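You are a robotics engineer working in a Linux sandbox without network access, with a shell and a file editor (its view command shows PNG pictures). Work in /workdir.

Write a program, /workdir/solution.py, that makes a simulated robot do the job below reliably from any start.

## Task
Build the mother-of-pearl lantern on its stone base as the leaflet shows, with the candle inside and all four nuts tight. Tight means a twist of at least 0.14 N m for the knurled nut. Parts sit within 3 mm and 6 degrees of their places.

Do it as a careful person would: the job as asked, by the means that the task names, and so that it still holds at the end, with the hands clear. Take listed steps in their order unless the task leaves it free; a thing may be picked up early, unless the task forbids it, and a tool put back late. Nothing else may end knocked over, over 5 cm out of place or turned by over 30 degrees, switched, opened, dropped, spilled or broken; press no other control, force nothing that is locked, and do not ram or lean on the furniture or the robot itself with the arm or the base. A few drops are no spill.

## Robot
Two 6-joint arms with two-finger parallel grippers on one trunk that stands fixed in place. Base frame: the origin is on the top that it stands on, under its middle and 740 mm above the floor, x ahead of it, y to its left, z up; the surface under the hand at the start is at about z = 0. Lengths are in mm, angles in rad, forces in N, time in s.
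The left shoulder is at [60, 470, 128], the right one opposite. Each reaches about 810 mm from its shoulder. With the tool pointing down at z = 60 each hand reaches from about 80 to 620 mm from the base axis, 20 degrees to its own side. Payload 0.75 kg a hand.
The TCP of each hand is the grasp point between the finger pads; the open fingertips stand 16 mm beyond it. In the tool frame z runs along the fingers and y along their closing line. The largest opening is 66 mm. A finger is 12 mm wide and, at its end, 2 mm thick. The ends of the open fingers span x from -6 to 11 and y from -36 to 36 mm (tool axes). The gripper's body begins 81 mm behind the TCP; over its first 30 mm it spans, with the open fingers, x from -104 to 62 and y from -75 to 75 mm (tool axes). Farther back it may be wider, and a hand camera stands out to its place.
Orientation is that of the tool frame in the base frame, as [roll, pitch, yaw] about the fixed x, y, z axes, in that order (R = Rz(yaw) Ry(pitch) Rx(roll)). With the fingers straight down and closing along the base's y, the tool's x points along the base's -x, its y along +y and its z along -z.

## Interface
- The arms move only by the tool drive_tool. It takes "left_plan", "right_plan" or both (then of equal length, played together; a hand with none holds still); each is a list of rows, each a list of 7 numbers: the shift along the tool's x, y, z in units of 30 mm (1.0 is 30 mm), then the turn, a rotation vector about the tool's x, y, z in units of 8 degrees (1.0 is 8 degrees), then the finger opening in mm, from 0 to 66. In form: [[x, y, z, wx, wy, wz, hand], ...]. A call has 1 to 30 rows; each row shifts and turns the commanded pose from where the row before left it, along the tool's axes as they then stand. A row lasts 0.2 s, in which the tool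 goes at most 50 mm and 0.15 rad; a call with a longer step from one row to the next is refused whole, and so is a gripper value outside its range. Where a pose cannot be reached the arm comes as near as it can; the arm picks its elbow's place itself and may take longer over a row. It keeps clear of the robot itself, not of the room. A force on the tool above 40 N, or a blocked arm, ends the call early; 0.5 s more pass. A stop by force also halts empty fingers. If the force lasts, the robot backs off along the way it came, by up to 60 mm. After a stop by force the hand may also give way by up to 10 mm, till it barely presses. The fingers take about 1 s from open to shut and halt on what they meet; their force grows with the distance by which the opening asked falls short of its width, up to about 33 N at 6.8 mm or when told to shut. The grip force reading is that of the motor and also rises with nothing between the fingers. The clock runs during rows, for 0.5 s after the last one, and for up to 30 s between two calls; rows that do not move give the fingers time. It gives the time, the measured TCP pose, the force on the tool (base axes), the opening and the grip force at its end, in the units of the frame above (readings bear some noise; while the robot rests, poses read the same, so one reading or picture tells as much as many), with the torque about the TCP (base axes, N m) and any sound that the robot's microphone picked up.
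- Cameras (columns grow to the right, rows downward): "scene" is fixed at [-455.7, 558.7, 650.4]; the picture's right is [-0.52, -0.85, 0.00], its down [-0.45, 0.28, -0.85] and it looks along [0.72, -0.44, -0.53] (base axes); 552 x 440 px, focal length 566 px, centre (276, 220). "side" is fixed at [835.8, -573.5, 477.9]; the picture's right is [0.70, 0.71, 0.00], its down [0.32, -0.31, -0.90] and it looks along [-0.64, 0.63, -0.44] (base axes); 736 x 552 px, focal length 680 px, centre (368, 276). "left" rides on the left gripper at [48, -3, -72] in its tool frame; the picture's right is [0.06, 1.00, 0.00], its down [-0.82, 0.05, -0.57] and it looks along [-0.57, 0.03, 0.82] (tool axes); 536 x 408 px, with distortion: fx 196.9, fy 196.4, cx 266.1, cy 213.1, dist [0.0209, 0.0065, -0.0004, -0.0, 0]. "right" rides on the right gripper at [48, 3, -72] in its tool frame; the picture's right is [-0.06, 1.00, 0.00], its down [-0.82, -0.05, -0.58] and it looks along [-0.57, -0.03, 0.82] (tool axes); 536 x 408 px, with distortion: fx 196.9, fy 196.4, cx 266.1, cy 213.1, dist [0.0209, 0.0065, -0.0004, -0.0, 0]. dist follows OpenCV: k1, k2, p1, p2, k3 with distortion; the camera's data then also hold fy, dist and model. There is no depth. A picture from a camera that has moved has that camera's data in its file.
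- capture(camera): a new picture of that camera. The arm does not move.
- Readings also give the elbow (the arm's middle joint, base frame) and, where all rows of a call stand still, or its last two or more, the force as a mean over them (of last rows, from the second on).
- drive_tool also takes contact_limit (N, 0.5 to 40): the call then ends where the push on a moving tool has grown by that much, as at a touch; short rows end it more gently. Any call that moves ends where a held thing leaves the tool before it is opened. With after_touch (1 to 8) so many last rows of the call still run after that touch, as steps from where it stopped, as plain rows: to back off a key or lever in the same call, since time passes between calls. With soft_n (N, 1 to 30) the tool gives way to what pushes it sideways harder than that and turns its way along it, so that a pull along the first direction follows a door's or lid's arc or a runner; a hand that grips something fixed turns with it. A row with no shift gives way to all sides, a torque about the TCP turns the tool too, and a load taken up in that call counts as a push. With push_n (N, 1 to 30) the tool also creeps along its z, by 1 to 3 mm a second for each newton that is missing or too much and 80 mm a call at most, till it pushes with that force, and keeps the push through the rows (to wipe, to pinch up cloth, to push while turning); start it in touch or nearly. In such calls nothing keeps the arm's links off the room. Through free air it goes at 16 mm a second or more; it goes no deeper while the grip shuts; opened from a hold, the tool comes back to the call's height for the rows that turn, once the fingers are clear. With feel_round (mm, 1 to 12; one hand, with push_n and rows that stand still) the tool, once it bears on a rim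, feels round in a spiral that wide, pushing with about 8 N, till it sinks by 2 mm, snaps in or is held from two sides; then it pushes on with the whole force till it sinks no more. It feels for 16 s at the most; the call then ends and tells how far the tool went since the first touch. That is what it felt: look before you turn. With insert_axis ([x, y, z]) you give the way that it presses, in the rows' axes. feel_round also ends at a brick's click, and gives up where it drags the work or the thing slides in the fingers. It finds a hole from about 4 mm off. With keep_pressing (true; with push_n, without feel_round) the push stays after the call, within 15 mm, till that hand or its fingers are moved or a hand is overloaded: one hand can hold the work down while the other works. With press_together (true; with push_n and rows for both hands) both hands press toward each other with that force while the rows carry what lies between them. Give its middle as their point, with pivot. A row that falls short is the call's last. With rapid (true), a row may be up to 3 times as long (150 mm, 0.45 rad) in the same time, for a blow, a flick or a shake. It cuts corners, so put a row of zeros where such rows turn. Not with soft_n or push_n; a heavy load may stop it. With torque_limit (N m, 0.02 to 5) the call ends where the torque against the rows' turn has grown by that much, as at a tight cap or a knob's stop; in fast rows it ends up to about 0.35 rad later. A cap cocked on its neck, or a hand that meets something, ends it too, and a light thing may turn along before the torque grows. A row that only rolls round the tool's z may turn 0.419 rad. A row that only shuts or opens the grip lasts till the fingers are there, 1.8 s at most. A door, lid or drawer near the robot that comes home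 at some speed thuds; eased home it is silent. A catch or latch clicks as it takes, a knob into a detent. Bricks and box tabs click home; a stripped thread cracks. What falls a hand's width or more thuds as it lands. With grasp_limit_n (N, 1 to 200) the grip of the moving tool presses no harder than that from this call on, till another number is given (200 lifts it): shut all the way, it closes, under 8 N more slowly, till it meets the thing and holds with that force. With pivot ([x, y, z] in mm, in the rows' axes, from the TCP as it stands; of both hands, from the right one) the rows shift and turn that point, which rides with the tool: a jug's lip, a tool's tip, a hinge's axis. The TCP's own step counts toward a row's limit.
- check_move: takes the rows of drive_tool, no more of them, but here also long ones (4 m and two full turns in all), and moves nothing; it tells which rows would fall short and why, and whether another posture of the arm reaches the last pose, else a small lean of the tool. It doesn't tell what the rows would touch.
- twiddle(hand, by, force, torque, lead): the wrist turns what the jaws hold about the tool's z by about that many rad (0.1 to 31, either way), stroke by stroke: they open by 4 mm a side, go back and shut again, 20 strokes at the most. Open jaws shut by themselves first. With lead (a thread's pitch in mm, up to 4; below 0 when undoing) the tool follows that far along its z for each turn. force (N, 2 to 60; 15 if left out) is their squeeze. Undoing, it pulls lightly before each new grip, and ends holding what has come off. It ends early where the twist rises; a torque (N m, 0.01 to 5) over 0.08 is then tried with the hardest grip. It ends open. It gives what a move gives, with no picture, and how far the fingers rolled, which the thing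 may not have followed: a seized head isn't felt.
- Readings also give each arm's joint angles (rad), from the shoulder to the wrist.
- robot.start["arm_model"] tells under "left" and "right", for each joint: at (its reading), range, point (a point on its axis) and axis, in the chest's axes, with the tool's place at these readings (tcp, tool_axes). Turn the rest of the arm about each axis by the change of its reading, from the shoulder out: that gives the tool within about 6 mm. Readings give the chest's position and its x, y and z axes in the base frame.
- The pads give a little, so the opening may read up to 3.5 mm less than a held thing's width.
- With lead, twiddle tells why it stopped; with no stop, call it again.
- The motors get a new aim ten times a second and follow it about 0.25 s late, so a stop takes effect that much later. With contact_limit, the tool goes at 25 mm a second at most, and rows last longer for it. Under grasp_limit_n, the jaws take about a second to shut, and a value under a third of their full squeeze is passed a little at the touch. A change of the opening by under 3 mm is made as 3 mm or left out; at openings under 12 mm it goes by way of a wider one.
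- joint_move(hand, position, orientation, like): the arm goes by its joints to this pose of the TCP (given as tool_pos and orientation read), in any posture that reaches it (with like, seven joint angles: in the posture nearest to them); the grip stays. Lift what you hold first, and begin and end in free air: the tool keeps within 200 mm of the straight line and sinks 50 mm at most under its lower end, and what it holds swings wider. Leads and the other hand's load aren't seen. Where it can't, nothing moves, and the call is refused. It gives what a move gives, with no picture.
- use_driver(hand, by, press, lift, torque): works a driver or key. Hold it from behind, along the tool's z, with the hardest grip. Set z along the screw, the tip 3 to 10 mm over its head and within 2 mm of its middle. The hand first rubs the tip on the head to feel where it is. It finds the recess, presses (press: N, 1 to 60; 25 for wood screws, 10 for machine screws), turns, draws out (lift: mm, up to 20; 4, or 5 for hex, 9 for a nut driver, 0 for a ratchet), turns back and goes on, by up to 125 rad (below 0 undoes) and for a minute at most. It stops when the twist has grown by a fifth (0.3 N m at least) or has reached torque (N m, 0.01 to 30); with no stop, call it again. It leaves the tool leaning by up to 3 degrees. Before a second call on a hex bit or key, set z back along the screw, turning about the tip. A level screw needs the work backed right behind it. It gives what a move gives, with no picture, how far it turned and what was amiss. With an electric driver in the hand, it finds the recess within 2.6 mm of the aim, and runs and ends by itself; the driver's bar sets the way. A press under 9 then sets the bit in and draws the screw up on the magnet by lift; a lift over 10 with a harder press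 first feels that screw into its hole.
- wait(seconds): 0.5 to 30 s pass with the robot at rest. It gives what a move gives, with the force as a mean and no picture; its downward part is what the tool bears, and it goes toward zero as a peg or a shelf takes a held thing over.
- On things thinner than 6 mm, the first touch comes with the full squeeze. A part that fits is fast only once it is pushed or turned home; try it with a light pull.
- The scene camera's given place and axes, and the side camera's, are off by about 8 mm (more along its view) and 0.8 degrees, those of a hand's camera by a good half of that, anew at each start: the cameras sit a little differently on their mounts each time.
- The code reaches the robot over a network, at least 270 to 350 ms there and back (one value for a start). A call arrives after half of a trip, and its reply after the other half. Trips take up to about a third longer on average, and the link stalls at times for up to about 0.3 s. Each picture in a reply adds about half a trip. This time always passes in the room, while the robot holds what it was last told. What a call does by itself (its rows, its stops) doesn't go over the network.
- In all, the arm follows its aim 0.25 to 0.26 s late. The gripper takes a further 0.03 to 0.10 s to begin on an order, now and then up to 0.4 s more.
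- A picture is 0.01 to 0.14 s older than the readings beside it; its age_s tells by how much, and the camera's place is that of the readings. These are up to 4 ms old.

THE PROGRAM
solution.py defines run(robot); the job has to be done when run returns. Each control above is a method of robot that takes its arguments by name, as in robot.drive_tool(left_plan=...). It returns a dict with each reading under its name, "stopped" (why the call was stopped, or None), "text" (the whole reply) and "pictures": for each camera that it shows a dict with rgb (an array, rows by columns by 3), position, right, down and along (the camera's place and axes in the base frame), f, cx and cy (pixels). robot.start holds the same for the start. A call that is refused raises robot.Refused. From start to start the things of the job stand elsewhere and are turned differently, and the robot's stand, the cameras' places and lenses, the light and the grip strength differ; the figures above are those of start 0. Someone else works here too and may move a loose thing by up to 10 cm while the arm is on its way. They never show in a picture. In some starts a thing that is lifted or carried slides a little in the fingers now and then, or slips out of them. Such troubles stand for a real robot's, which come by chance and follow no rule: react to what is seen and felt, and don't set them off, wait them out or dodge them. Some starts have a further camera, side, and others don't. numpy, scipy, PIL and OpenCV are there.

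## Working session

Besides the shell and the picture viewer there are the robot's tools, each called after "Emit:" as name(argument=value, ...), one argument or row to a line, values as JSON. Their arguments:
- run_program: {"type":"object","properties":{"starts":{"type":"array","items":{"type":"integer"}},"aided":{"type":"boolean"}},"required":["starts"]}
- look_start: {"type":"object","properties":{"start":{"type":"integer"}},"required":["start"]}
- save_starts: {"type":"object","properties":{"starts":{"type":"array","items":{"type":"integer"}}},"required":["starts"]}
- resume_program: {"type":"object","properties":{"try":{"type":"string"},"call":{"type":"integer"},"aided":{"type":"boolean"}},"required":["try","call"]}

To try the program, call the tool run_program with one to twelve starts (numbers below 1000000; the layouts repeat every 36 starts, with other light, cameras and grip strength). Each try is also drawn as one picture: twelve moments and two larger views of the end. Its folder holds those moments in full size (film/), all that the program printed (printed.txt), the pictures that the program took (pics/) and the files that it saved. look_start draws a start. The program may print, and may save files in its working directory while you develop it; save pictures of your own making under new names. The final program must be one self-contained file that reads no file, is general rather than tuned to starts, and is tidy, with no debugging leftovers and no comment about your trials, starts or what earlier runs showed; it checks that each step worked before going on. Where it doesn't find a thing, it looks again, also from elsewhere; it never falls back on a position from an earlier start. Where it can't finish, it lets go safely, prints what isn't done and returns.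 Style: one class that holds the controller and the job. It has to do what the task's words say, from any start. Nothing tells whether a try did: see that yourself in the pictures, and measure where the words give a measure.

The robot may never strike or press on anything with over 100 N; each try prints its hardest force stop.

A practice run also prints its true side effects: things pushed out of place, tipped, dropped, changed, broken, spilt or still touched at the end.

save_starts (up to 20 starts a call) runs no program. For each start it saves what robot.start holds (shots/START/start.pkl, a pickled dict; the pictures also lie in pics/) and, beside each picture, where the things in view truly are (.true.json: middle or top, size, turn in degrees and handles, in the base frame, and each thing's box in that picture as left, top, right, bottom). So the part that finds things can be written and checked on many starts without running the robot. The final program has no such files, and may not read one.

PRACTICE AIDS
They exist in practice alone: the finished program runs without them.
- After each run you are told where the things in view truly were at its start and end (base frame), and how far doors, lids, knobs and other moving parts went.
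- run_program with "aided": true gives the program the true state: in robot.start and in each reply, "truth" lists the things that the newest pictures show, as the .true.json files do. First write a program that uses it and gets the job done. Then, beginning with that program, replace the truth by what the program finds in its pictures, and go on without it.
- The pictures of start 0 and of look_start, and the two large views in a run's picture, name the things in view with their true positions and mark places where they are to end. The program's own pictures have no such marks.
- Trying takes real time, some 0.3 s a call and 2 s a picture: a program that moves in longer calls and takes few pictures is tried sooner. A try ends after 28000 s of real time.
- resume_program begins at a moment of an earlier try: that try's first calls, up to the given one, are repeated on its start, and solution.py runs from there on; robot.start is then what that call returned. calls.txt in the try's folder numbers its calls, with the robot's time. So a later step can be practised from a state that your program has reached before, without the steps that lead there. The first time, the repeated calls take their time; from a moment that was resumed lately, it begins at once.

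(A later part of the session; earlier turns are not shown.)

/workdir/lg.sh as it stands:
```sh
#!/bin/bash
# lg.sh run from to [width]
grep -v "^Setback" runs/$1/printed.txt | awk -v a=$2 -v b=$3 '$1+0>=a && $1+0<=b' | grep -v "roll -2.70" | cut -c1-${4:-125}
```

Emit:
run_program(
  starts=[244,243,247,251,252,253,254,255,256,257],
)

```text
start 244: the program ran to its end; ended at 2295 s after 1113 calls; force stops 0; side effects: none; picture: runs/035_start244/film.png
truly, at the start (base frame, mm): candle cup middle [74.0, 233.0, 10.0], turned 86.0 degrees; pillar candle middle [145.0, 150.0, 20.0], turned -116.0 degrees; corner post middle [219.0, 288.0, 64.0], turned -86.0 degrees; corner post middle [223.0, 235.0, 64.0], turned -86.0 degrees; corner post middle [227.0, 181.0, 64.0], turned -86.0 degrees; corner post middle [231.0, 127.0, 64.0], turned -86.0 degrees; carved panel middle [339.0, 208.0, 25.0], turned 3.0 degrees; carved panel middle [342.0, 162.0, 25.0], turned 3.0 degrees; carved panel middle [344.0, 116.0, 25.0], turned 3.0 degrees; carved panel middle [347.0, 70.0, 25.0], turned 3.0 degrees; shell pane middle [362.0, -218.0, 34.0], turned -14.0 degrees; shell pane middle [351.0, -262.0, 34.0], turned -14.0 degrees; shell pane middle [339.0, -307.0, 34.0], turned -14.0 degrees; shell pane middle [328.0, -351.0, 34.0], turned -14.0 degrees; top frame middle [373.0, -505.0, 19.0], turned -64.0 degrees; copper cowl middle [434.0, 417.0, 26.0], turned -95.0 degrees
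truly, at the end (base frame, mm): candle cup middle [280.0, -61.0, 40.0], turned 78.0 degrees; pillar candle middle [280.0, -62.0, 54.0], turned 86.0 degrees; corner post middle [231.0, -99.0, 83.0], turned -96.0 degrees; corner post middle [319.0, -110.0, 83.0], turned 174.0 degrees; corner post middle [330.0, -22.0, 83.0], turned -97.0 degrees; corner post middle [242.0, -12.0, 83.0], turned -95.0 degrees; carved panel middle [285.0, -17.0, 56.0], turned 173.0 degrees; carved panel middle [237.0, -55.0, 56.0], turned 83.0 degrees; carved panel middle [324.0, -66.0, 56.0], turned -97.0 degrees; carved panel middle [275.0, -105.0, 56.0], turned -7.0 degrees; shell pane middle [286.0, -17.0, 105.0], turned -7.0 degrees; shell pane middle [275.0, -105.0, 105.0], turned -7.0 degrees; shell pane middle [324.0, -66.0, 105.0], turned 83.0 degrees; shell pane middle [237.0, -56.0, 105.0], turned 83.0 degrees; top frame middle [280.0, -61.0, 140.0], turned 173.0 degrees; copper cowl middle [280.0, -61.0, 162.0], turned -132.0 degrees
35.6 [-6.3, -8.7, -5.4] twist -0.05 
1083   tight at 0.5, twist 0.311 base (283.2 -61.8 0.0 | 0.0 0.0 -7.6)
1084 TAKE cowl 1 left tilt 24 [442. 413.   0.] seat None q [-0.07  0.07  2.2  -0.31  0.56  0.81] cost 0.1 drop 0
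1090 confirm 0.6788166516819217 0.6788166516819217
1092 take miss [-1.5 -1.2  0.2] [ 0.1 -0.1  0.3] share 0.51
1093 gripped 16.8 of 18.4 33.5
1095 held (2.7 -0.0 -0.9 | -0.3 -2.1 0.2) share 0.49
1095 LEAVE cowl 1 left tilt 22 [283. -62. 138.] seat 0 q [-1.19  0.53  1.    0.07  1.27  0.04] cost 0.0 drop 0
1101   to 12.4: (-0.3 -1.4 11.3 | -0.0 0.8 -0.1) share 0.47 (0.1 0.0 -0.1 | 0.0 -0.4 -0.0)
1103   to 12.4: (0.3 -0.8 11.7 | 0.2 0.2 -0.4) share 0.46 (0.0 0.1 -0.0 | 0.0 -0.0 -0.0)
1105   to 2.4: (-0.2 -1.1 2.1 | 0.1 -0.1 -0.3) share 0.46 (-0.1 0.0 0.0 | 0.1 0.2 0.0)
1107   to -2.0: (0.4 -0.8 0.6 | -0.1 -0.5 -0.2) share 0.44 (-0.1 0.0 0.1 | 0.1 0.4 0.0)
1110 left (0.2 -0.8 -0.2 | -0.1 0.0 -0.1) share 0.55
The lantern is built and its nuts are tight.
calls 1113 cpu 127

start 243: the program ran to its end; ended at 2348 s after 1130 calls; force stops 1, the hardest at 40 N; side effects: none; picture: runs/035_start243/film.png
truly, at the start (base frame, mm): candle cup middle [348.0, 396.0, 10.0], turned -27.0 degrees; pillar candle middle [385.0, 475.0, 20.0], turned 13.0 degrees; corner post middle [217.0, 342.0, 64.0], turned -85.0 degrees; corner post middle [221.0, 288.0, 64.0], turned -85.0 degrees; corner post middle [225.0, 234.0, 64.0], turned -85.0 degrees; corner post middle [230.0, 180.0, 64.0], turned -85.0 degrees; carved panel middle [325.0, 266.0, 25.0], turned 22.0 degrees; carved panel middle [342.0, 223.0, 25.0], turned 22.0 degrees; carved panel middle [359.0, 181.0, 25.0], turned 22.0 degrees; carved panel middle [377.0, 138.0, 25.0], turned 22.0 degrees; shell pane middle [401.0, -165.0, 34.0], turned 9.0 degrees; shell pane middle [408.0, -211.0, 34.0], turned 9.0 degrees; shell pane middle [415.0, -256.0, 34.0], turned 9.0 degrees; shell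 pane middle [422.0, -302.0, 34.0], turned 9.0 degrees; top frame middle [233.0, -381.0, 19.0], turned -86.0 degrees; copper cowl middle [503.0, 304.0, 26.0], turned 42.0 degrees
truly, at the end (base frame, mm): candle cup middle [329.0, -3.0, 40.0], turned -108.0 degrees; pillar candle middle [329.0, -2.0, 54.0], turned -82.0 degrees; corner post middle [369.0, -51.0, 83.0], turned -95.0 degrees; corner post middle [281.0, -44.0, 83.0], turned -94.0 degrees; corner post middle [377.0, 37.0, 83.0], turned -5.0 degrees; corner post middle [290.0, 44.0, 83.0], turned -5.0 degrees; carved panel middle [334.0, 40.0, 56.0], turned -5.0 degrees; carved panel middle [286.0, 0.0, 56.0], turned -95.0 degrees; carved panel middle [373.0, -7.0, 56.0], turned -95.0 degrees; carved panel middle [326.0, -47.0, 56.0], turned -4.0 degrees; shell pane middle [333.0, 40.0, 105.0], turned -5.0 degrees; shell pane middle [374.0, -8.0, 105.0], turned 85.0 degrees; shell pane middle [325.0, -47.0, 105.0], turned -5.0 degrees; top frame middle [330.0, -3.0, 140.0], turned -5.0 degrees; copper cowl middle [330.0, -4.0, 162.0], turned 7.0 degrees; knurled nut middle [289.0, 44.0, 155.0], turned -89.0 degrees
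1103   roll -0.07 -> -0.091 20.4 [-16.3, 22.0, -8.6] twist 0.31 
1105   roll -2.70 -> -2.690 36.3 [6.5, -10.2, 5.8] twist -0.02 
1106   tight at 0.3, twist 0.303 base (333.8 -3.2 0.0 | 0.0 0.0 -4.8)
1107 TAKE cowl 1 left tilt 12 [508. 303.   0.] seat None q [-0.36  0.39  1.67 -0.01  0.9   0.18] cost 0.0 drop 0
1110 confirm 0.7526553286159825 0.7526553286159825
1112 take miss [-0.8  1.2  0.4] [-0.2  0.3 -0. ] share 0.70
1113 gripped 16.6 of 18.4 32.9
1115 held (0.5 0.1 -0.6 | -0.0 -0.1 -0.1) share 0.63
1115 LEAVE cowl 1 left tilt 12 [335.  -3. 138.] seat 0 q [-1.05  0.54  0.95  0.02  1.46  0.07] cost 0.0 drop 0
1120   to 12.4: (-0.6 -0.0 10.0 | 0.1 0.1 -0.1) share 0.61 (-0.0 -0.0 0.0 | -0.0 0.1 0.0)
1122   to 2.4: (0.9 -0.4 4.7 | 0.1 -0.2 -0.1) share 0.61 (-0.0 0.0 0.0 | -0.0 0.1 0.0)
1124   to -2.0: (1.1 -0.1 0.2 | 0.2 -0.3 -0.2) share 0.61 (-0.0 0.0 0.0 | 0.0 0.1 -0.0)
1127 left (0.9 -0.1 -0.1 | -0.0 0.1 0.0) share 0.67
The lantern is built and its nuts are tight.
calls 1130 cpu 127

start 247: the program ran to its end; ended at 2491 s after 1294 calls; force stops 0; side effects: none; picture: runs/035_start247/film.png
truly, at the start (base frame, mm): candle cup middle [221.0, 371.0, 10.0], turned 142.0 degrees; pillar candle middle [551.0, 226.0, 20.0], turned -12.0 degrees; corner post middle [205.0, 232.0, 64.0], turned -92.0 degrees; corner post middle [203.0, 178.0, 64.0], turned -92.0 degrees; corner post middle [201.0, 125.0, 64.0], turned -92.0 degrees; corner post middle [199.0, 71.0, 64.0], turned -92.0 degrees; carved panel middle [311.0, 267.0, 25.0], turned -6.0 degrees; carved panel middle [306.0, 221.0, 25.0], turned -6.0 degrees; carved panel middle [301.0, 175.0, 25.0], turned -6.0 degrees; carved panel middle [295.0, 130.0, 25.0], turned -6.0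 degrees; shell pane middle [315.0, -171.0, 34.0], turned -2.0 degrees; shell pane middle [314.0, -217.0, 34.0], turned -2.0 degrees; shell pane middle [312.0, -263.0, 34.0], turned -2.0 degrees; shell pane middle [311.0, -309.0, 34.0], turned -2.0 degrees; top frame middle [356.0, -424.0, 19.0], turned -92.0 degrees; copper cowl middle [508.0, 377.0, 26.0], turned -156.0 degrees
truly, at the end (base frame, mm): candle cup middle [278.0, -58.0, 40.0], turned 76.0 degrees; pillar candle middle [278.0, -60.0, 54.0], turned -174.0 degrees; corner post middle [229.0, -96.0, 83.0], turned -95.0 degrees; corner post middle [326.0, -17.0, 83.0], turned -96.0 degrees; corner post middle [238.0, -9.0, 83.0], turned -96.0 degrees; corner post middle [317.0, -105.0, 83.0], turned 174.0 degrees; carved panel middle [282.0, -13.0, 56.0], turned -6.0 degrees; carved panel middle [233.0, -53.0, 56.0], turned 85.0 degrees; carved panel middle [273.0, -101.0, 56.0], turned -5.0 degrees; carved panel middle [321.0, -61.0, 56.0], turned 84.0 degrees; shell pane middle [281.0, -13.0, 105.0], turned -5.0 degrees; shell pane middle [273.0, -101.0, 105.0], turned -6.0 degrees; shell pane middle [321.0, -61.0, 105.0], turned 84.0 degrees; shell pane middle [234.0, -53.0, 105.0], turned 84.0 degrees; top frame middle [278.0, -57.0, 140.0], turned -6.0 degrees; copper cowl middle [278.0, -56.0, 162.0], turned 153.0 degrees
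.   0.] seat None q [-0.2   0.35  1.73  0.    0.88  0.04] cost 0.0 drop 0
1267 confirm 0.7630187179458154 0.7630187179458154
1269 take miss [-1.  -1.3 -0.3] [-0.  -0.2  0.1] share 0.68
1271 take miss [ 1.1 -0.3  1.2] [-0.1  0.3  0.1] share 0.70
1272 gripped 16.6 of 18.4 24.7
1274 held (-1.2 -0.1 -1.6 | -0.2 -0.4 0.0) share 0.62
1274 LEAVE cowl 1 left tilt 12 [281. -58. 138.] seat 0 q [-1.17  0.68  0.71  0.02  1.58 -0.05] cost 0.5 drop 0
1280   to 12.4: (1.4 0.3 11.1 | -0.1 0.1 0.1) share 0.66 (0.0 -0.0 -0.0 | -0.1 -0.2 0.1)
1282   to 12.4: (0.5 -1.3 10.7 | 0.0 0.2 -0.1) share 0.64 (-0.0 -0.0 0.0 | -0.0 0.1 0.1)
1284   to 12.4: (-0.7 1.1 11.0 | -0.0 0.3 0.0) share 0.63 (0.0 -0.0 0.0 | -0.0 -0.0 0.1)
1286   to 2.4: (-0.6 0.1 1.2 | -0.1 0.2 0.0) share 0.65 (0.0 -0.0 0.0 | -0.1 0.1 0.1)
1288   to -2.0: (-0.5 -0.0 0.2 | -0.1 -0.2 0.1) share 0.65 (0.0 -0.0 0.0 | -0.1 0.1 0.2)
1291 left (-0.5 0.1 -0.3 | -0.1 0.1 0.0) share 0.70
The lantern is built and its nuts are tight.
calls 1294 cpu 132

start 251: the program ran to its end; ended at 2638 s after 1368 calls; force stops 0; side effects: none; picture: runs/035_start251/film.png
truly, at the start (base frame, mm): candle cup middle [213.0, 31.0, 10.0], turned -177.0 degrees; pillar candle middle [480.0, 247.0, 20.0], turned 105.0 degrees; corner post middle [278.0, 321.0, 64.0], turned -87.0 degrees; corner post middle [281.0, 267.0, 64.0], turned -87.0 degrees; corner post middle [284.0, 213.0, 64.0], turned -87.0 degrees; corner post middle [287.0, 159.0, 64.0], turned -87.0 degrees; carved panel middle [396.0, 293.0, 25.0], turned -1.0 degrees; carved panel middle [395.0, 247.0, 25.0], turned -1.0 degrees; carved panel middle [394.0, 201.0, 25.0], turned -1.0 degrees; carved panel middle [393.0, 155.0, 25.0], turned -1.0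 degrees; shell pane middle [367.0, -215.0, 34.0], turned 10.0 degrees; shell pane middle [375.0, -260.0, 34.0], turned 10.0 degrees; shell pane middle [382.0, -306.0, 34.0], turned 10.0 degrees; shell pane middle [390.0, -351.0, 34.0], turned 10.0 degrees; top frame middle [325.0, -478.0, 19.0], turned -105.0 degrees; copper cowl middle [70.0, 133.0, 26.0], turned 176.0 degrees
truly, at the end (base frame, mm): candle cup middle [330.0, -57.0, 40.0], turned 165.0 degrees; corner post middle [285.0, -100.0, 83.0], turned 88.0 degrees; corner post middle [377.0, -16.0, 83.0], turned -92.0 degrees; corner post middle [373.0, -104.0, 83.0], turned 177.0 degrees; corner post middle [289.0, -12.0, 83.0], turned -93.0 degrees; carved panel middle [332.0, -14.0, 56.0], turned 178.0 degrees; carved panel middle [287.0, -56.0, 56.0], turned -93.0 degrees; carved panel middle [329.0, -102.0, 56.0], turned 177.0 degrees; carved panel middle [375.0, -60.0, 56.0], turned 87.0 degrees; shell pane middle [332.0, -14.0, 105.0], turned -2.0 degrees; shell pane middle [329.0, -101.0, 105.0], turned -3.0 degrees; shell pane middle [374.0, -60.0, 105.0], turned 87.0 degrees; shell pane middle [286.0, -56.0, 105.0], turned 87.0 degrees; top frame middle [330.0, -57.0, 140.0], turned -3.0 degrees; copper cowl middle [331.0, -57.0, 162.0], turned 136.0 degrees; knurled nut middle [373.0, -104.0, 155.0], turned -114.0 degrees
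e fingers
Setback: the cowl slipped out of the fingers.
1334 discover cowl 1 [ 76. 120.   0.] [0. 0. 1.] rank 0 [0.76, 0.74, 0.76]
1343 discover cowl 1 [ 76. 119.   0.] [0. 0. 1.] rank 0 [0.72, 0.67, 0.73]
1343 TAKE cowl 1 right tilt 12 [ 76. 119.   0.] seat None q [ 1.57  0.77  0.98 -0.07  1.15  0.01] cost 0.0 drop 0
1349 confirm 0.6680642773784818 0.6680642773784818
1351 take miss [1.8 0.3 0.9] [0.2 0.2 0.1] share 0.65
1352 gripped 16.9 of 18.4 23.0
1354 held (-2.5 0.1 -3.0 | -0.1 0.2 -0.1) share 0.55
1354 LEAVE cowl 1 right tilt 12 [326. -57. 138.] seat 0 q [ 1.03  0.3   1.32 -0.08  1.27  0.03] cost 0.0 drop 0
1359   to 12.4: (-0.8 0.5 12.0 | 0.0 0.0 -0.2) share 0.51 (-0.1 0.0 0.1 | -0.0 0.2 -0.0)
1361   to 2.4: (0.0 0.3 1.1 | 0.0 0.2 -0.2) share 0.58 (0.1 0.0 -0.0 | -0.0 0.1 -0.0)
1363   to -2.0: (0.1 0.1 0.2 | 0.3 -0.2 -0.1) share 0.60 (0.1 0.0 -0.1 | -0.0 0.2 0.0)
1366 left (0.1 -0.2 -0.2 | 0.2 0.1 -0.1) share 0.66
The lantern is built and its nuts are tight.
calls 1368 cpu 134

start 252: the program ran to its end; ended at 2144 s after 1038 calls; force stops 1, the hardest at 40 N; side effects: none; picture: runs/035_start252/film.png
truly, at the start (base frame, mm): candle cup middle [158.0, 177.0, 10.0], turned -43.0 degrees; pillar candle middle [370.0, 475.0, 20.0], turned -20.0 degrees; corner post middle [293.0, 359.0, 64.0], turned -91.0 degrees; corner post middle [292.0, 305.0, 64.0], turned -91.0 degrees; corner post middle [290.0, 251.0, 64.0], turned -91.0 degrees; corner post middle [289.0, 197.0, 64.0], turned -91.0 degrees; carved panel middle [380.0, 304.0, 25.0], turned 0.0 degrees; carved panel middle [380.0, 258.0, 25.0], turned 0.0 degrees; carved panel middle [380.0, 212.0, 25.0], turned 0.0 degrees; carved panel middle [380.0, 166.0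, 25.0], turned 0.0 degrees; shell pane middle [379.0, -128.0, 34.0], turned -4.0 degrees; shell pane middle [376.0, -174.0, 34.0], turned -4.0 degrees; shell pane middle [373.0, -220.0, 34.0], turned -4.0 degrees; shell pane middle [370.0, -266.0, 34.0], turned -4.0 degrees; top frame middle [232.0, -315.0, 19.0], turned -79.0 degrees; copper cowl middle [118.0, 323.0, 26.0], turned 162.0 degrees
truly, at the end (base frame, mm): candle cup middle [328.0, 4.0, 40.0], turned -58.0 degrees; pillar candle middle [329.0, 4.0, 54.0], turned -110.0 degrees; corner post middle [284.0, -41.0, 83.0], turned 180.0 degrees; corner post middle [372.0, -41.0, 83.0], turned 90.0 degrees; corner post middle [372.0, 47.0, 83.0], turned -89.0 degrees; carved panel middle [284.0, 4.0, 56.0], turned -91.0 degrees; carved panel middle [372.0, 3.0, 56.0], turned -90.0 degrees; carved panel middle [328.0, -41.0, 56.0], turned 180.0 degrees; shell pane middle [329.0, 47.0, 105.0], turned 180.0 degrees; shell pane middle [373.0, 2.0, 105.0], turned 90.0 degrees; shell pane middle [328.0, -41.0, 105.0], turned 0.0 degrees; shell pane middle [284.0, 3.0, 105.0], turned 89.0 degrees; top frame middle [328.0, 3.0, 140.0], turned 0.0 degrees; copper cowl middle [329.0, 2.0, 162.0], turned 27.0 degrees; knurled nut middle [372.0, -41.0, 155.0], turned -75.0 degrees; knurled nut middle [285.0, 48.0, 155.0], turned 2.0 degrees
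 tilt 12 [119. 323.   0.] seat None q [-1.33 -0.32  2.58  0.14  1.07 -2.68] cost 0.9 drop 0
1012 confirm 0.6728348891254243 0.6728348891254243
1014 take miss [ 1.9  0.7 -0.5] [ 0.3  0.5 -0. ] share 0.55
1016 take miss [ 1.  -0.3 -0.9] [0. 0. 0.] share 0.57
1017 gripped 16.5 of 18.4 30.9
1019 held (-0.3 0.3 0.4 | 0.2 0.0 -0.1) share 0.48
1019 LEAVE cowl 1 left tilt 12 [329.   3. 138.] seat 0 q [-1.06  0.5   1.02  0.02  1.41  0.01] cost 0.0 drop 0
1024   to 12.4: (0.5 2.2 11.4 | 0.0 0.1 0.0) share 0.55 (-0.1 0.1 -0.0 | 0.1 0.1 -0.0)
1026   to 12.4: (-0.0 1.4 9.9 | 0.1 0.2 0.0) share 0.54 (-0.0 0.0 0.1 | 0.0 0.0 -0.0)
1028   to 12.4: (0.2 -0.4 12.7 | 0.1 0.1 0.1) share 0.53 (0.0 0.0 -0.0 | 0.0 -0.1 0.0)
1030   to 2.4: (0.4 0.1 1.4 | 0.1 0.1 0.1) share 0.54 (0.1 0.1 -0.1 | 0.0 -0.0 -0.0)
1032   to -2.0: (1.4 0.2 -0.1 | 0.1 -0.4 0.0) share 0.54 (0.1 0.1 -0.1 | 0.0 -0.0 -0.1)
1035 left (1.1 0.1 -0.2 | -0.1 -0.0 0.1) share 0.63
The lantern is built and its nuts are tight.
calls 1038 cpu 106

start 253: the program ran to its end; ended at 2253 s after 1112 calls; force stops 0; side effects: none; picture: runs/035_start253/film.png
truly, at the start (base frame, mm): candle cup middle [185.0, 268.0, 10.0], turned -63.0 degrees; pillar candle middle [153.0, 101.0, 20.0], turned -179.0 degrees; corner post middle [282.0, 200.0, 64.0], turned -95.0 degrees; corner post middle [277.0, 147.0, 64.0], turned -95.0 degrees; corner post middle [273.0, 93.0, 64.0], turned -95.0 degrees; corner post middle [268.0, 39.0, 64.0], turned -95.0 degrees; carved panel middle [392.0, 196.0, 25.0], turned 3.0 degrees; carved panel middle [394.0, 150.0, 25.0], turned 3.0 degrees; carved panel middle [397.0, 104.0, 25.0], turned 3.0 degrees; carved panel middle [399.0, 58.0, 25.0], turned 3.0 degrees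; shell pane middle [381.0, -228.0, 34.0], turned 7.0 degrees; shell pane middle [386.0, -274.0, 34.0], turned 7.0 degrees; shell pane middle [392.0, -320.0, 34.0], turned 7.0 degrees; shell pane middle [397.0, -365.0, 34.0], turned 7.0 degrees; top frame middle [419.0, -531.0, 19.0], turned -96.0 degrees; copper cowl middle [444.0, 361.0, 26.0], turned -27.0 degrees
truly, at the end (base frame, mm): candle cup middle [329.0, -106.0, 40.0], turned -93.0 degrees; pillar candle middle [328.0, -107.0, 54.0], turned -89.0 degrees; corner post middle [374.0, -63.0, 83.0], turned -90.0 degrees; corner post middle [286.0, -62.0, 83.0], turned -91.0 degrees; corner post middle [284.0, -149.0, 83.0], turned 178.0 degrees; corner post middle [372.0, -151.0, 83.0], turned 179.0 degrees; carved panel middle [373.0, -107.0, 56.0], turned -91.0 degrees; carved panel middle [330.0, -63.0, 56.0], turned -1.0 degrees; carved panel middle [329.0, -150.0, 56.0], turned 179.0 degrees; carved panel middle [285.0, -105.0, 56.0], turned -91.0 degrees; shell pane middle [330.0, -63.0, 105.0], turned -1.0 degrees; shell pane middle [328.0, -150.0, 105.0], turned -1.0 degrees; shell pane middle [373.0, -107.0, 105.0], turned 89.0 degrees; shell pane middle [285.0, -105.0, 105.0], turned 89.0 degrees; top frame middle [329.0, -106.0, 140.0], turned -1.0 degrees; copper cowl middle [328.0, -106.0, 162.0], turned -118.0 degrees
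-0.0 0.0 0.1 | -0.0 -0.1 -0.0)
1082 left (-0.8 0.4 0.0 | 0.0 0.0 0.0) share 0.74
1082 TAKE cowl 1 right tilt 0 [180. -39.   0.] seat None q [ 1.3   0.42  1.6   0.01  1.13 -0.05] cost 0.0 drop 0
1089 confirm 0.7428821530134053 0.7428821530134053
1091 take miss [0.5 0.5 2. ] [ 0.   0.6 -0.2] share 0.64
1093 take miss [ 0.4 -0.8  1.9] [-0.1  0.1  0.3] share 0.65
1095 take miss [0.3 0.6 2. ] [-0.   0.   0.2] share 0.66
1096 gripped 16.5 of 18.4 33.0
1098 held (-0.6 -0.2 -1.8 | -0.1 0.1 -0.0) share 0.72
1098 LEAVE cowl 1 right tilt 0 [ 330. -106.  138.] seat 0 q [0.93 0.33 1.27 0.   1.55 0.13] cost 0.0 drop 0
1103   to 12.4: (-0.7 0.6 10.6 | -0.1 0.3 -0.1) share 0.65 (0.0 -0.0 -0.1 | -0.1 -0.1 -0.0)
1105   to 2.4: (-0.5 0.4 2.4 | -0.1 0.2 0.1) share 0.63 (0.1 -0.0 -0.1 | -0.1 -0.1 0.0)
1107   to -2.0: (-0.3 0.3 -0.3 | -0.2 0.0 0.1) share 0.58 (0.1 -0.0 -0.2 | -0.1 -0.2 -0.0)
1110 left (-0.2 0.4 -0.6 | 0.1 0.2 -0.1) share 0.60
The lantern is built and its nuts are tight.
calls 1112 cpu 113

start 254: the program ran to its end; ended at 2333 s after 1145 calls; force stops 1, the hardest at 40 N; side effects: none; picture: runs/035_start254/film.png
truly, at the start (base frame, mm): candle cup middle [133.0, 236.0, 10.0], turned -132.0 degrees; pillar candle middle [393.0, 59.0, 20.0], turned -98.0 degrees; corner post middle [227.0, 242.0, 64.0], turned -89.0 degrees; corner post middle [228.0, 188.0, 64.0], turned -89.0 degrees; corner post middle [230.0, 134.0, 64.0], turned -89.0 degrees; corner post middle [231.0, 80.0, 64.0], turned -89.0 degrees; carved panel middle [323.0, 268.0, 25.0], turned 14.0 degrees; carved panel middle [334.0, 224.0, 25.0], turned 14.0 degrees; carved panel middle [345.0, 179.0, 25.0], turned 14.0 degrees; carved panel middle [356.0, 134.0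, 25.0], turned 14.0 degrees; shell pane middle [296.0, -218.0, 34.0], turned 12.0 degrees; shell pane middle [306.0, -263.0, 34.0], turned 12.0 degrees; shell pane middle [315.0, -308.0, 34.0], turned 12.0 degrees; shell pane middle [324.0, -353.0, 34.0], turned 12.0 degrees; top frame middle [303.0, -510.0, 19.0], turned -66.0 degrees; copper cowl middle [370.0, 389.0, 26.0], turned -59.0 degrees
truly, at the end (base frame, mm): candle cup middle [240.0, -34.0, 40.0], turned -117.0 degrees; pillar candle middle [240.0, -33.0, 54.0], turned -46.0 degrees; corner post middle [211.0, -89.0, 83.0], turned -163.0 degrees; corner post middle [269.0, 21.0, 83.0], turned -73.0 degrees; corner post middle [185.0, -5.0, 83.0], turned -73.0 degrees; corner post middle [295.0, -63.0, 83.0], turned -164.0 degrees; carved panel middle [226.0, 8.0, 56.0], turned 17.0 degrees; carved panel middle [197.0, -46.0, 56.0], turned 107.0 degrees; carved panel middle [253.0, -76.0, 56.0], turned 17.0 degrees; carved panel middle [281.0, -20.0, 56.0], turned 107.0 degrees; shell pane middle [227.0, 9.0, 105.0], turned 17.0 degrees; shell pane middle [253.0, -75.0, 105.0], turned 17.0 degrees; shell pane middle [282.0, -20.0, 105.0], turned 107.0 degrees; shell pane middle [198.0, -47.0, 105.0], turned 107.0 degrees; top frame middle [240.0, -34.0, 140.0], turned 17.0 degrees; copper cowl middle [240.0, -33.0, 162.0], turned -117.0 degrees
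ist 0.30 
1118   roll -2.11 -> -2.138 20.6 [-3.0, 5.2, -0.3] twist 0.30 
1120   roll -2.70 -> -2.695 35.5 [2.7, -4.4, 1.3] twist -0.00 
1121   tight at 0.4, twist 0.292 base (240.9 -35.3 0.0 | 0.0 0.0 17.4)
1122 TAKE cowl 1 left tilt 12 [372. 386.   0.] seat None q [-0.27 -0.05  2.29  0.03  0.71 -0.01] cost 0.0 drop 0
1125 confirm 0.7286933235217881 0.7286933235217881
1127 take miss [-0.6 -0.1 -0.4] [0.  0.2 0.1] share 0.63
1128 gripped 16.6 of 18.4 33.2
1130 held (0.1 0.0 0.2 | -0.1 -0.3 0.0) share 0.64
1130 LEAVE cowl 1 left tilt 12 [241. -35. 138.] seat 0 q [-1.23  0.49  1.02  0.02  1.44  0.04] cost 0.0 drop 0
1135   to 12.4: (-0.7 0.2 11.7 | 0.1 0.2 0.2) share 0.52 (-0.1 -0.0 0.0 | 0.1 0.1 0.1)
1137   to 2.4: (-1.0 -0.1 1.4 | -0.0 -0.1 0.3) share 0.56 (-0.1 0.0 0.3 | 0.0 0.4 0.2)
1139   to -2.0: (-0.4 -0.2 0.1 | 0.0 -0.3 0.2) share 0.53 (-0.0 0.0 0.2 | 0.0 0.4 0.1)
1142 left (-0.5 -0.1 0.1 | -0.2 -0.0 0.2) share 0.50
The lantern is built and its nuts are tight.
calls 1145 cpu 120

start 255: the program ran to its end; ended at 2372 s after 1239 calls; force stops 0; side effects: none; picture: runs/035_start255/film.png
truly, at the start (base frame, mm): candle cup middle [48.0, 279.0, 10.0], turned 143.0 degrees; pillar candle middle [99.0, 151.0, 20.0], turned -115.0 degrees; corner post middle [256.0, 265.0, 64.0], turned -86.0 degrees; corner post middle [259.0, 211.0, 64.0], turned -86.0 degrees; corner post middle [263.0, 157.0, 64.0], turned -86.0 degrees; corner post middle [267.0, 103.0, 64.0], turned -86.0 degrees; carved panel middle [377.0, 165.0, 25.0], turned 4.0 degrees; carved panel middle [380.0, 119.0, 25.0], turned 4.0 degrees; carved panel middle [384.0, 73.0, 25.0], turned 4.0 degrees; carved panel middle [387.0, 27.0, 25.0], turned 4.0 degrees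; shell pane middle [380.0, -276.0, 34.0], turned 6.0 degrees; shell pane middle [385.0, -322.0, 34.0], turned 6.0 degrees; shell pane middle [390.0, -367.0, 34.0], turned 6.0 degrees; shell pane middle [395.0, -413.0, 34.0], turned 6.0 degrees; top frame middle [337.0, -540.0, 19.0], turned -95.0 degrees; copper cowl middle [502.0, 362.0, 26.0], turned -140.0 degrees
truly, at the end (base frame, mm): candle cup middle [327.0, -105.0, 40.0], turned 168.0 degrees; pillar candle middle [327.0, -105.0, 54.0], turned -87.0 degrees; corner post middle [373.0, -63.0, 83.0], turned -92.0 degrees; corner post middle [282.0, -147.0, 83.0], turned 178.0 degrees; corner post middle [285.0, -59.0, 83.0], turned -92.0 degrees; corner post middle [369.0, -150.0, 83.0], turned 177.0 degrees; carved panel middle [329.0, -61.0, 56.0], turned -3.0 degrees; carved panel middle [326.0, -149.0, 56.0], turned 178.0 degrees; carved panel middle [283.0, -103.0, 56.0], turned -92.0 degrees; carved panel middle [371.0, -106.0, 56.0], turned 88.0 degrees; shell pane middle [328.0, -61.0, 105.0], turned -3.0 degrees; shell pane middle [325.0, -149.0, 105.0], turned -2.0 degrees; shell pane middle [371.0, -106.0, 105.0], turned 88.0 degrees; shell pane middle [283.0, -102.0, 105.0], turned 88.0 degrees; top frame middle [328.0, -105.0, 140.0], turned -2.0 degrees; copper cowl middle [327.0, -104.0, 162.0], turned 120.0 degrees
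 0. 1.] rank 0 [0.72, 0.76, 0.83]
1212 discover cowl 1 [176.  18.   0.] [0. 0. 1.] rank 0 [0.66, 0.71, 0.67]
1212 TAKE cowl 1 right tilt 0 [176.  18.   0.] seat None q [ 1.33  0.6   1.3   0.02  1.27 -0.04] cost 0.0 drop 0
1218 confirm 0.774351081982684 0.774351081982684
1220 take miss [1.4 0.1 0.6] [-0.1  0.2 -0. ] share 0.68
1221 gripped 16.8 of 18.4 33.0
1223 held (-1.6 -0.1 -1.9 | 0.1 -0.2 -0.1) share 0.74
1223 LEAVE cowl 1 right tilt -0 [ 332. -104.  138.] seat 0 q [0.92 0.34 1.26 0.02 1.57 0.11] cost 0.0 drop 0
1228   to 12.4: (-1.4 -0.2 10.7 | 0.1 0.2 -0.2) share 0.64 (-0.0 -0.0 0.0 | -0.0 -0.0 -0.0)
1230   to 12.4: (-0.1 -0.1 12.2 | -0.0 0.4 -0.0) share 0.65 (0.0 -0.0 0.0 | -0.0 -0.0 -0.0)
1232   to 2.4: (-0.3 0.5 3.6 | -0.1 0.0 0.1) share 0.63 (0.0 -0.0 0.0 | -0.0 -0.0 -0.1)
1234   to -2.0: (-0.5 0.7 -0.4 | 0.0 0.0 -0.1) share 0.57 (0.1 -0.0 -0.0 | 0.0 -0.1 -0.2)
1237 left (-0.5 0.7 -0.6 | 0.0 0.0 0.0) share 0.60
The lantern is built and its nuts are tight.
calls 1239 cpu 115

start 256: the program ran to its end; ended at 2354 s after 1178 calls; force stops 0; side effects: none; picture: runs/035_start256/film.png
truly, at the start (base frame, mm): candle cup middle [488.0, 282.0, 10.0], turned -90.0 degrees; pillar candle middle [71.0, 118.0, 20.0], turned 5.0 degrees; corner post middle [272.0, 234.0, 64.0], turned -94.0 degrees; corner post middle [269.0, 180.0, 64.0], turned -94.0 degrees; corner post middle [265.0, 126.0, 64.0], turned -94.0 degrees; corner post middle [262.0, 73.0, 64.0], turned -94.0 degrees; carved panel middle [374.0, 219.0, 25.0], turned -4.0 degrees; carved panel middle [371.0, 173.0, 25.0], turned -4.0 degrees; carved panel middle [368.0, 128.0, 25.0], turned -4.0 degrees; carved panel middle [366.0, 82.0, 25.0], turned -4.0 degrees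; shell pane middle [330.0, -275.0, 34.0], turned -12.0 degrees; shell pane middle [321.0, -320.0, 34.0], turned -12.0 degrees; shell pane middle [311.0, -365.0, 34.0], turned -12.0 degrees; shell pane middle [301.0, -410.0, 34.0], turned -12.0 degrees; top frame middle [362.0, -524.0, 19.0], turned -90.0 degrees; copper cowl middle [170.0, 329.0, 26.0], turned 72.0 degrees
truly, at the end (base frame, mm): candle cup middle [323.0, -110.0, 40.0], turned -147.0 degrees; pillar candle middle [324.0, -110.0, 54.0], turned 7.0 degrees; corner post middle [278.0, -67.0, 83.0], turned -178.0 degrees; corner post middle [282.0, -155.0, 83.0], turned -88.0 degrees; corner post middle [366.0, -63.0, 83.0], turned -178.0 degrees; corner post middle [370.0, -151.0, 83.0], turned -179.0 degrees; carved panel middle [368.0, -107.0, 56.0], turned -87.0 degrees; carved panel middle [322.0, -65.0, 56.0], turned 2.0 degrees; carved panel middle [326.0, -153.0, 56.0], turned -178.0 degrees; carved panel middle [280.0, -112.0, 56.0], turned -88.0 degrees; shell pane middle [322.0, -66.0, 105.0], turned 2.0 degrees; shell pane middle [325.0, -153.0, 105.0], turned 2.0 degrees; shell pane middle [368.0, -107.0, 105.0], turned 93.0 degrees; shell pane middle [280.0, -111.0, 105.0], turned 93.0 degrees; top frame middle [325.0, -109.0, 140.0], turned 2.0 degrees; copper cowl middle [324.0, -109.0, 162.0], turned 14.0 degrees
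 0.0 0.0) share 0.74
1148 TAKE cowl 1 right tilt 0 [159. -39.   0.] seat None q [1.33 0.4  1.63 0.03 1.18 0.05] cost 0.0 drop 0
1155 confirm 0.6838655139097587 0.6838655139097587
1157 take miss [ 0.5  0.5 -0.5] [-0.2 -0.3 -0.2] share 0.61
1158 gripped 16.7 of 18.4 24.7
1160 held (-0.9 -0.1 0.2 | -0.0 0.4 0.0) share 0.68
1160 LEAVE cowl 1 right tilt 0 [ 336. -109.  138.] seat 0 q [0.9  0.33 1.27 0.03 1.6  0.11] cost 0.0 drop 0
1165   to 12.4: (1.2 0.1 12.9 | 0.0 -0.3 -0.2) share 0.54 (-0.1 -0.0 0.0 | -0.0 0.2 -0.0)
1167   to 12.4: (-1.3 -0.2 12.6 | -0.0 -0.1 0.2) share 0.54 (-0.1 -0.0 0.2 | -0.0 0.2 0.1)
1169   to 12.4: (-0.5 -0.7 11.2 | -0.1 0.4 -0.1) share 0.53 (0.1 -0.0 -0.1 | -0.0 -0.2 -0.0)
1171   to 2.4: (-0.1 0.7 1.9 | -0.2 0.1 -0.2) share 0.53 (0.2 -0.1 -0.0 | -0.1 -0.2 -0.0)
1173   to -2.0: (0.1 0.5 -0.1 | 0.0 0.2 -0.2) share 0.50 (0.3 -0.1 -0.1 | -0.2 -0.4 -0.0)
1176 left (0.2 0.5 -0.3 | -0.1 0.2 0.1) share 0.55
The lantern is built and its nuts are tight.
calls 1178 cpu 146

start 257: the program ran to its end; ended at 2300 s after 1097 calls; force stops 0; side effects: none; picture: runs/035_start257/film.png
truly, at the start (base frame, mm): candle cup middle [294.0, 365.0, 10.0], turned 12.0 degrees; pillar candle middle [186.0, 365.0, 20.0], turned -4.0 degrees; corner post middle [192.0, 265.0, 64.0], turned -124.0 degrees; corner post middle [162.0, 221.0, 64.0], turned -124.0 degrees; corner post middle [132.0, 176.0, 64.0], turned -124.0 degrees; corner post middle [102.0, 131.0, 64.0], turned -124.0 degrees; carved panel middle [411.0, 268.0, 25.0], turned 1.0 degrees; carved panel middle [411.0, 222.0, 25.0], turned 1.0 degrees; carved panel middle [412.0, 176.0, 25.0], turned 1.0 degrees; carved panel middle [413.0, 130.0, 25.0], turned 1.0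 degrees; shell pane middle [391.0, -132.0, 34.0], turned 16.0 degrees; shell pane middle [403.0, -176.0, 34.0], turned 16.0 degrees; shell pane middle [416.0, -220.0, 34.0], turned 16.0 degrees; shell pane middle [428.0, -265.0, 34.0], turned 16.0 degrees; top frame middle [355.0, -459.0, 19.0], turned -122.0 degrees; copper cowl middle [484.0, 454.0, 26.0], turned 101.0 degrees
truly, at the end (base frame, mm): candle cup middle [323.0, 6.0, 40.0], turned -48.0 degrees; pillar candle middle [322.0, 7.0, 54.0], turned -21.0 degrees; corner post middle [280.0, 52.0, 83.0], turned 180.0 degrees; corner post middle [368.0, 51.0, 83.0], turned 179.0 degrees; corner post middle [366.0, -37.0, 83.0], turned -92.0 degrees; corner post middle [278.0, -36.0, 83.0], turned -92.0 degrees; carved panel middle [324.0, 51.0, 56.0], turned -1.0 degrees; carved panel middle [279.0, 8.0, 56.0], turned -92.0 degrees; carved panel middle [367.0, 6.0, 56.0], turned -91.0 degrees; carved panel middle [322.0, -36.0, 56.0], turned -1.0 degrees; shell pane middle [324.0, 51.0, 105.0], turned -1.0 degrees; shell pane middle [368.0, 6.0, 105.0], turned 89.0 degrees; shell pane middle [322.0, -37.0, 105.0], turned -1.0 degrees; top frame middle [324.0, 7.0, 140.0], turned -1.0 degrees; copper cowl middle [325.0, 7.0, 162.0], turned 40.0 degrees; knurled nut middle [366.0, -38.0, 155.0], turned -39.0 degrees
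 0.33 
1071   roll -2.70 -> -2.691 35.8 [10.4, -15.1, 5.0] twist -0.01 
1072   tight at 0.4, twist 0.291 base (319.1 7.1 0.0 | 0.0 0.0 -1.0)
1073 TAKE cowl 1 left tilt 12 [480. 454.   0.] seat None q [-0.06  0.23  1.92  0.07  0.76 -0.1 ] cost 0.0 drop 0
1076 confirm 0.6635877533323058 0.6635877533323058
1078 take miss [-0.5  0.1  5. ] [-0.1  0.6 -0.1] share 0.56
1080 take miss [-1.7 -0.2 -1.7] [ 0.  -0.3 -0.1] share 0.61
1081 gripped 16.8 of 18.4 27.0
1083 held (1.7 -0.1 1.2 | -0.1 0.5 0.1) share 0.59
1083 LEAVE cowl 1 left tilt 13 [320.   7. 138.] seat 0 q [-1.08  0.47  1.07  0.05  1.36 -0.05] cost 0.0 drop 0
1088   to 12.4: (0.4 -0.6 13.4 | -0.2 -0.1 0.3) share 0.56 (-0.1 -0.0 0.2 | -0.0 0.0 0.0)
1090   to 2.4: (0.1 0.2 3.9 | -0.1 -0.2 -0.1) share 0.56 (-0.1 -0.1 0.1 | -0.0 0.1 0.1)
1092   to -2.0: (1.0 0.4 1.6 | -0.2 -0.6 -0.0) share 0.57 (-0.1 -0.1 0.1 | -0.0 0.2 0.1)
1095 left (0.8 0.5 -0.1 | 0.1 0.2 0.1) share 0.58
The lantern is built and its nuts are tight.
calls 1097 cpu 105
```

```bash
cd /workdir; grep -H TROUBLE runs/035*/printed.txt | cut -c10-200; echo; grep -H STOP runs/035*/printed.txt | grep -v roll | cut -c10-150; echo; grep -n "post" runs/035_start244/printed.txt | cut -c1-160; for s in 243 252 254; do grep -B3 -A2 "STOP stopped" runs/035_start$s/printed.txt | cut -c1-130; done; grep -h "tight at" runs/035_start254/printed.txt; grep -h "discover base" runs/035_start254/printed.txt
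```

```text
start243/printed.txt: 596 TROUBLE the frame has slid in the fingers
start243/printed.txt: 944 TROUBLE the nut has slid in the fingers
start243/printed.txt: 950 TROUBLE the nut has slid in the fingers
start243/printed.txt: 955 TROUBLE the nut has slid in the fingers
start243/printed.txt: 976 TROUBLE the nut slipped out of the fingers
start244/printed.txt: 627 TROUBLE the frame slipped out of the fingers
start247/printed.txt: 279 TROUBLE the panel has slid in the fingers
start247/printed.txt: 522 TROUBLE the pane has slid in the fingers
start247/printed.txt: 699 TROUBLE the nut slipped out of the fingers
start251/printed.txt: 169 TROUBLE the post has slid in the fingers
start251/printed.txt: 669 TROUBLE the pane has slid in the fingers
start251/printed.txt: 711 TROUBLE the frame has slid in the fingers
start251/printed.txt: 957 TROUBLE the nut is not where it was
start251/printed.txt:1322 TROUBLE the cowl slipped out of the fingers
start254/printed.txt: 832 TROUBLE the nut has slid in the fingers
start254/printed.txt: 836 TROUBLE the base is not where it was
start254/printed.txt: 914 TROUBLE the nut has slid in the fingers
start254/printed.txt: 920 TROUBLE the nut has slid in the fingers
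start254/printed.txt: 925 TROUBLE the nut has slid in the fingers
start255/printed.txt:1192 TROUBLE the cowl slipped out of the fingers
start256/printed.txt:  58 TROUBLE the right arm was stopped: out of reach
start256/printed.txt:  61 TROUBLE the nut is not where it was
start256/printed.txt: 418 TROUBLE the panel has slid in the fingers
start256/printed.txt: 667 TROUBLE the frame slipped out of the fingers
start257/printed.txt: 468 TROUBLE the pane has slid in the fingers
start257/printed.txt: 647 TROUBLE the left hand does not get to the nut

start243/printed.txt: 974 STOP stopped in row 6 (left hand): the held thing left the tool; the commanded pose is now the measured one [121.  
start244/printed.txt: 625 STOP stopped in row 12 (right hand): the held thing left the tool; the commanded pose is now the measured one [ 385
start247/printed.txt: 697 STOP stopped in row 8 (right hand): the held thing left the tool; the commanded pose is now the measured one [ 158.
start251/printed.txt:1320 STOP stopped in row 12 (right hand): the held thing left the tool; the commanded pose is now the measured one [ 64.
start254/printed.txt: 838 STOP stopped in row 10 (right hand): the force on the tool passed its limit at 40 N (the readings are from after th
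start255/printed.txt:1190 STOP stopped in row 5 (right hand): the held thing left the tool; the commanded pose is now the measured one [164. 
start256/printed.txt:  56 STOP out of reach [ 202. -367.   66.]
start256/printed.txt: 665 STOP stopped in row 6 (right hand): the held thing left the tool; the commanded pose is now the measured one [ 404.

3:  54 discover post rack 1 [231. 205.   0.] [0. 0. 1.] rank 0 [0.67, 0.72, 0.54, 0.64, 0.76, 0.75, 0.42, 0.67]
53: 143 TAKE post 1 left tilt 12 [237. 124.  12.] seat None q [-1.07  0.08  1.92 -0.03  0.99  0.54] cost 0.0 drop 0
58: 151 LEAVE post 1 left tilt 12 [240.  -9.  31.] seat 3 q [-1.2   0.44  1.32 -0.01  1.23  0.45] cost 0.3 drop 0
64: 167 TAKE post 2 left tilt 24 [232. 178.  12.] seat None q [-0.92 -0.16  2.25 -0.27  0.77  0.86] cost 0.1 drop 0
69: 175 LEAVE post 2 left tilt 24 [327. -10.  31.] seat 2 q [-1.    0.48  1.31 -0.19  1.06  0.74] cost 0.3 drop 0
76: 193 TAKE post 3 left tilt 12 [228. 233.  12.] seat None q [-0.89 -0.22  2.26 -0.07  0.98  0.74] cost 0.1 drop 0
81: 201 LEAVE post 3 left tilt 12 [  60. -120.    0.] seat None q [-1.59  0.78  0.85  0.07  1.35  0.04] cost 0.0 drop 0
85: 212 TAKE post 3 right tilt 12 [  59. -119.    0.] seat None q [ 1.6  -0.02  2.09 -0.05  0.86  0.03] cost 0.0 drop 0
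90: 223 LEAVE post 3 right tilt 12 [327. -98.  31.] seat 1 q [ 1.05  0.32  1.49 -0.24  1.24  1.12] cost 0.2 drop 0
96: 239 TAKE post 4 left tilt 12 [224. 287.  12.] seat None q [-0.75 -0.36  2.39 -0.1   1.01  0.9 ] cost 0.1 drop 0
101: 249 LEAVE post 4 left tilt 12 [  60. -120.    0.] seat None q [-1.59  0.78  0.85  0.07  1.35  0.04] cost 0.0 drop 0
105: 259 TAKE post 4 right tilt 12 [  60. -119.    0.] seat None q [ 1.6  -0.02  2.09 -0.04  0.86  0.02] cost 0.0 drop 0
110: 270 LEAVE post 4 right tilt 12 [239. -97.  31.] seat 0 q [ 1.1   0.14  1.78  0.06  1.04 -0.5 ] cost 0.3 drop 0
 970 take miss [-1.2 -1.6  1.8] [ 0.2  0.  -0.1] share 1.07
 972 take miss [ 1.  -0.5  0.6] [-0.1  0.6  0.4] share 1.08
 973 gripped 20.6 of 22.0 32.4
 974 STOP stopped in row 6 (left hand): the held thing left the tool; the commanded pose is now the measured one [121.  35.  54.]
 976 TROUBLE the nut slipped out of the fingers
Setback: the nut slipped out of the fingers.
 833 LEAVE nut 1 right tilt 3 [323. -14. 145.] seat 2 q [ 1.04  0.59  0.88  0.04  1.63 -0.12] cost 0.0 drop 0
 836 TROUBLE the base is not where it was
Setback: the base is not where it was.
 838 STOP stopped in row 10 (right hand): the force on the tool passed its limit at 40 N (the readings are from after the stop); t
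A view is left out: the right arm was stopped: stopped in row 10 (right hand): the force on the tool passed its limit at 40 N (the
 899 discover base 1 [240. -37.   0.] [0. 0. 1.] rank 0 [0.59, 0.57, 0.51, 0.59, 0.62, 0.5, 0.52, 0.54, 0.43, 0.61]
 694   tight at 0.6, twist 0.293 base (280.4 -55.1 0.0 | 0.0 0.0 0.8)
 791   tight at 0.9, twist 0.291 base (278.5 -56.7 0.0 | 0.0 0.0 2.3)
1025   tight at 0.6, twist 0.299 base (240.1 -38.5 0.0 | 0.0 0.0 15.9)
1121   tight at 0.4, twist 0.292 base (240.9 -35.3 0.0 | 0.0 0.0 17.4)
  54 discover base 1 [283. -52.   0.] [0. 0. 1.] rank 0 [0.62, 0.53, 0.42, 0.54, 0.53, 0.64, 0.58, 0.62, 0.64, 0.72]
 899 discover base 1 [240. -37.   0.] [0. 0. 1.] rank 0 [0.59, 0.57, 0.51, 0.59, 0.62, 0.5, 0.52, 0.54, 0.43, 0.61]
```

```bash
cd /workdir; ./lg.sh 035_start254 786 940 200 | grep -v "  roll" | head -70; for s in 243 252; do grep -B4 -A3 "STOP" runs/035_start$s/printed.txt | grep -v "^--" | awk '{ if ($0 ~ /STOP/) print }' | cut -c1-130 | head -0; done; grep -n "roll" runs/035_start252/printed.txt | awk -F'[][]' '{split($2,a,","); f=sqrt(a[1]^2+a[2]^2+a[3]^2); if (f>32) print $0}' | cut -c1-120 | head
```

```text
 791   tight at 0.9, twist 0.291 base (278.5 -56.7 0.0 | 0.0 0.0 2.3)
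 792 TAKE nut 1 right tilt 0 [ 68. -74.   0.] seat None q [ 1.54  0.31  1.87  0.04  0.96 -0.09] cost 0.2 drop 0
 796 confirm 0.8908162425281884 0.8908162425281884
 798 take miss [-3.   0.2 -1. ] [ 0.1 -0.1  0.2] share 0.91
 800 take miss [-0.2  0.3  0.5] [0.  0.  0.1] share 0.99
 801 gripped 20.3 of 22.0 33.1
 803 held (-0.2 0.1 0.1 | -0.0 0.3 0.0) share 0.78
 803 LEAVE nut 1 right tilt 0 [324. -99. 145.] seat 1 q [0.94 0.33 1.32 0.04 1.49 0.05] cost 0.4 drop 0
 808   to 13.5: (-0.8 -0.1 12.4 | -0.0 0.2 -0.4) share 0.54 (-0.2 0.0 0.3 | -0.1 -0.6 -0.0)
 810   to 4.0: (-0.0 0.4 6.8 | -0.1 -0.0 -0.2) share 0.52 (0.0 0.0 -0.1 | -0.1 0.3 -0.0)
 814   pulled (1.7 1.0 9.8 | 0.0 -0.5 -104.7)
 817   to 16.5: (2.3 -1.2 10.1 | 0.4 -0.3 0.1) share 0.49 (0.2 0.2 -1.6 | -0.0 -0.5 0.0)
 819   to 13.5: (2.0 -1.6 10.3 | 0.3 0.4 0.1) share 0.55 (0.2 -0.0 -0.2 | -0.0 -0.7 0.0)
 821   to 13.5: (-0.6 0.2 7.4 | 0.4 -0.3 -0.2) share 0.53 (-0.0 -0.1 -0.4 | 0.1 -0.4 0.0)
 823   to 4.0: (-0.8 0.8 6.7 | 0.0 0.1 -0.6) share 0.53 (-0.2 -0.1 -0.3 | 0.1 0.1 0.0)
 827   pulled (0.6 2.4 11.0 | 0.5 0.6 -105.7)
 830   to 16.5: (2.6 -3.0 15.5 | -0.1 0.6 -0.0) share 0.47 (-0.3 0.0 -1.9 | 0.3 -0.9 -0.0)
 832   to 13.5: (-1.0 0.6 8.0 | 0.4 0.2 -1.6) share 0.52 (0.1 -0.0 -0.9 | 0.1 -0.7 -0.0)
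 832 TROUBLE the nut has slid in the fingers
 833 LEAVE nut 1 right tilt 3 [323. -14. 145.] seat 2 q [ 1.04  0.59  0.88  0.04  1.63 -0.12] cost 0.0 drop 0
 836 TROUBLE the base is not where it was
 838 STOP stopped in row 10 (right hand): the force on the tool passed its limit at 40 N (the readings are from after the stop); the commanded pose is now the measured one [253. -32. 220.]
 899 discover base 1 [240. -37.   0.] [0. 0. 1.] rank 0 [0.59, 0.57, 0.51, 0.59, 0.62, 0.5, 0.52, 0.54, 0.43, 0.61]
 899 LEAVE nut 1 right tilt 1 [294. -67. 145.] seat 1 q [1.03 0.36 1.25 0.04 1.53 0.16] cost 0.0 drop 0
 905   to 13.5: (0.4 -0.4 12.0 | 0.3 -0.8 0.3) share 0.48 (-0.6 0.0 0.2 | 0.1 0.6 -0.0)
 907   to 4.0: (0.3 -0.1 6.8 | 0.0 -1.5 0.1) share 0.48 (-0.6 0.1 0.1 | 0.1 1.8 -0.0)
 911   pulled (2.2 1.7 16.3 | 1.4 -0.0 -115.6)
 914   to 16.5: (1.9 0.0 18.5 | 0.2 -10.5 0.2) share 0.60 (-3.2 0.1 -0.2 | 0.4 11.0 0.1)
 914 TROUBLE the nut has slid in the fingers
 914 LEAVE nut 1 right tilt -11 [120. 100.   0.] seat None q [1.38 0.9  0.8  0.24 1.45 1.55] cost 0.3 drop 0
 920   to 5.0: (3.9 -1.1 -0.3 | -0.2 -7.7 0.0) share 0.92 (-0.3 0.1 -3.0 | -0.0 8.0 -0.1)
 920 TROUBLE the nut has slid in the fingers
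 921 LEAVE nut 1 right tilt -16 [120. 100.   0.] seat None q [ 1.56  0.88  0.84 -0.25  1.42 -1.61] cost 0.3 drop 0
 925 TROUBLE the nut has slid in the fingers
 925 LEAVE nut 1 right tilt -11 [  80. -100.    0.] seat None q [ 1.52  0.34  1.8   0.02  1.19 -0.11] cost 0.0 drop 0
 931   to 5.0: (0.8 0.4 4.5 | 0.1 0.0 -0.0) share 0.65 (0.2 -0.0 -0.1 | 0.1 -0.0 0.0)
 933   to -1.5: (1.0 0.5 -1.4 | 0.2 -0.0 -0.0) share 0.62 (0.3 -0.1 -0.4 | 0.2 -0.1 0.0)
 936 left (-0.5 0.4 0.0 | 0.0 0.0 -0.0) share 0.86
 936 TAKE nut 1 right tilt 0 [  80. -101.    0.] seat None q [ 1.51  0.24  1.98  0.04  0.92 -0.13] cost 0.0 drop 0
 939 confirm 0.8683747413309447 0.8683747413309447
407: 950   roll 2.70 -> 2.690 20.6 [-16.9, -24.3, -12.3] twist 0.09 
```

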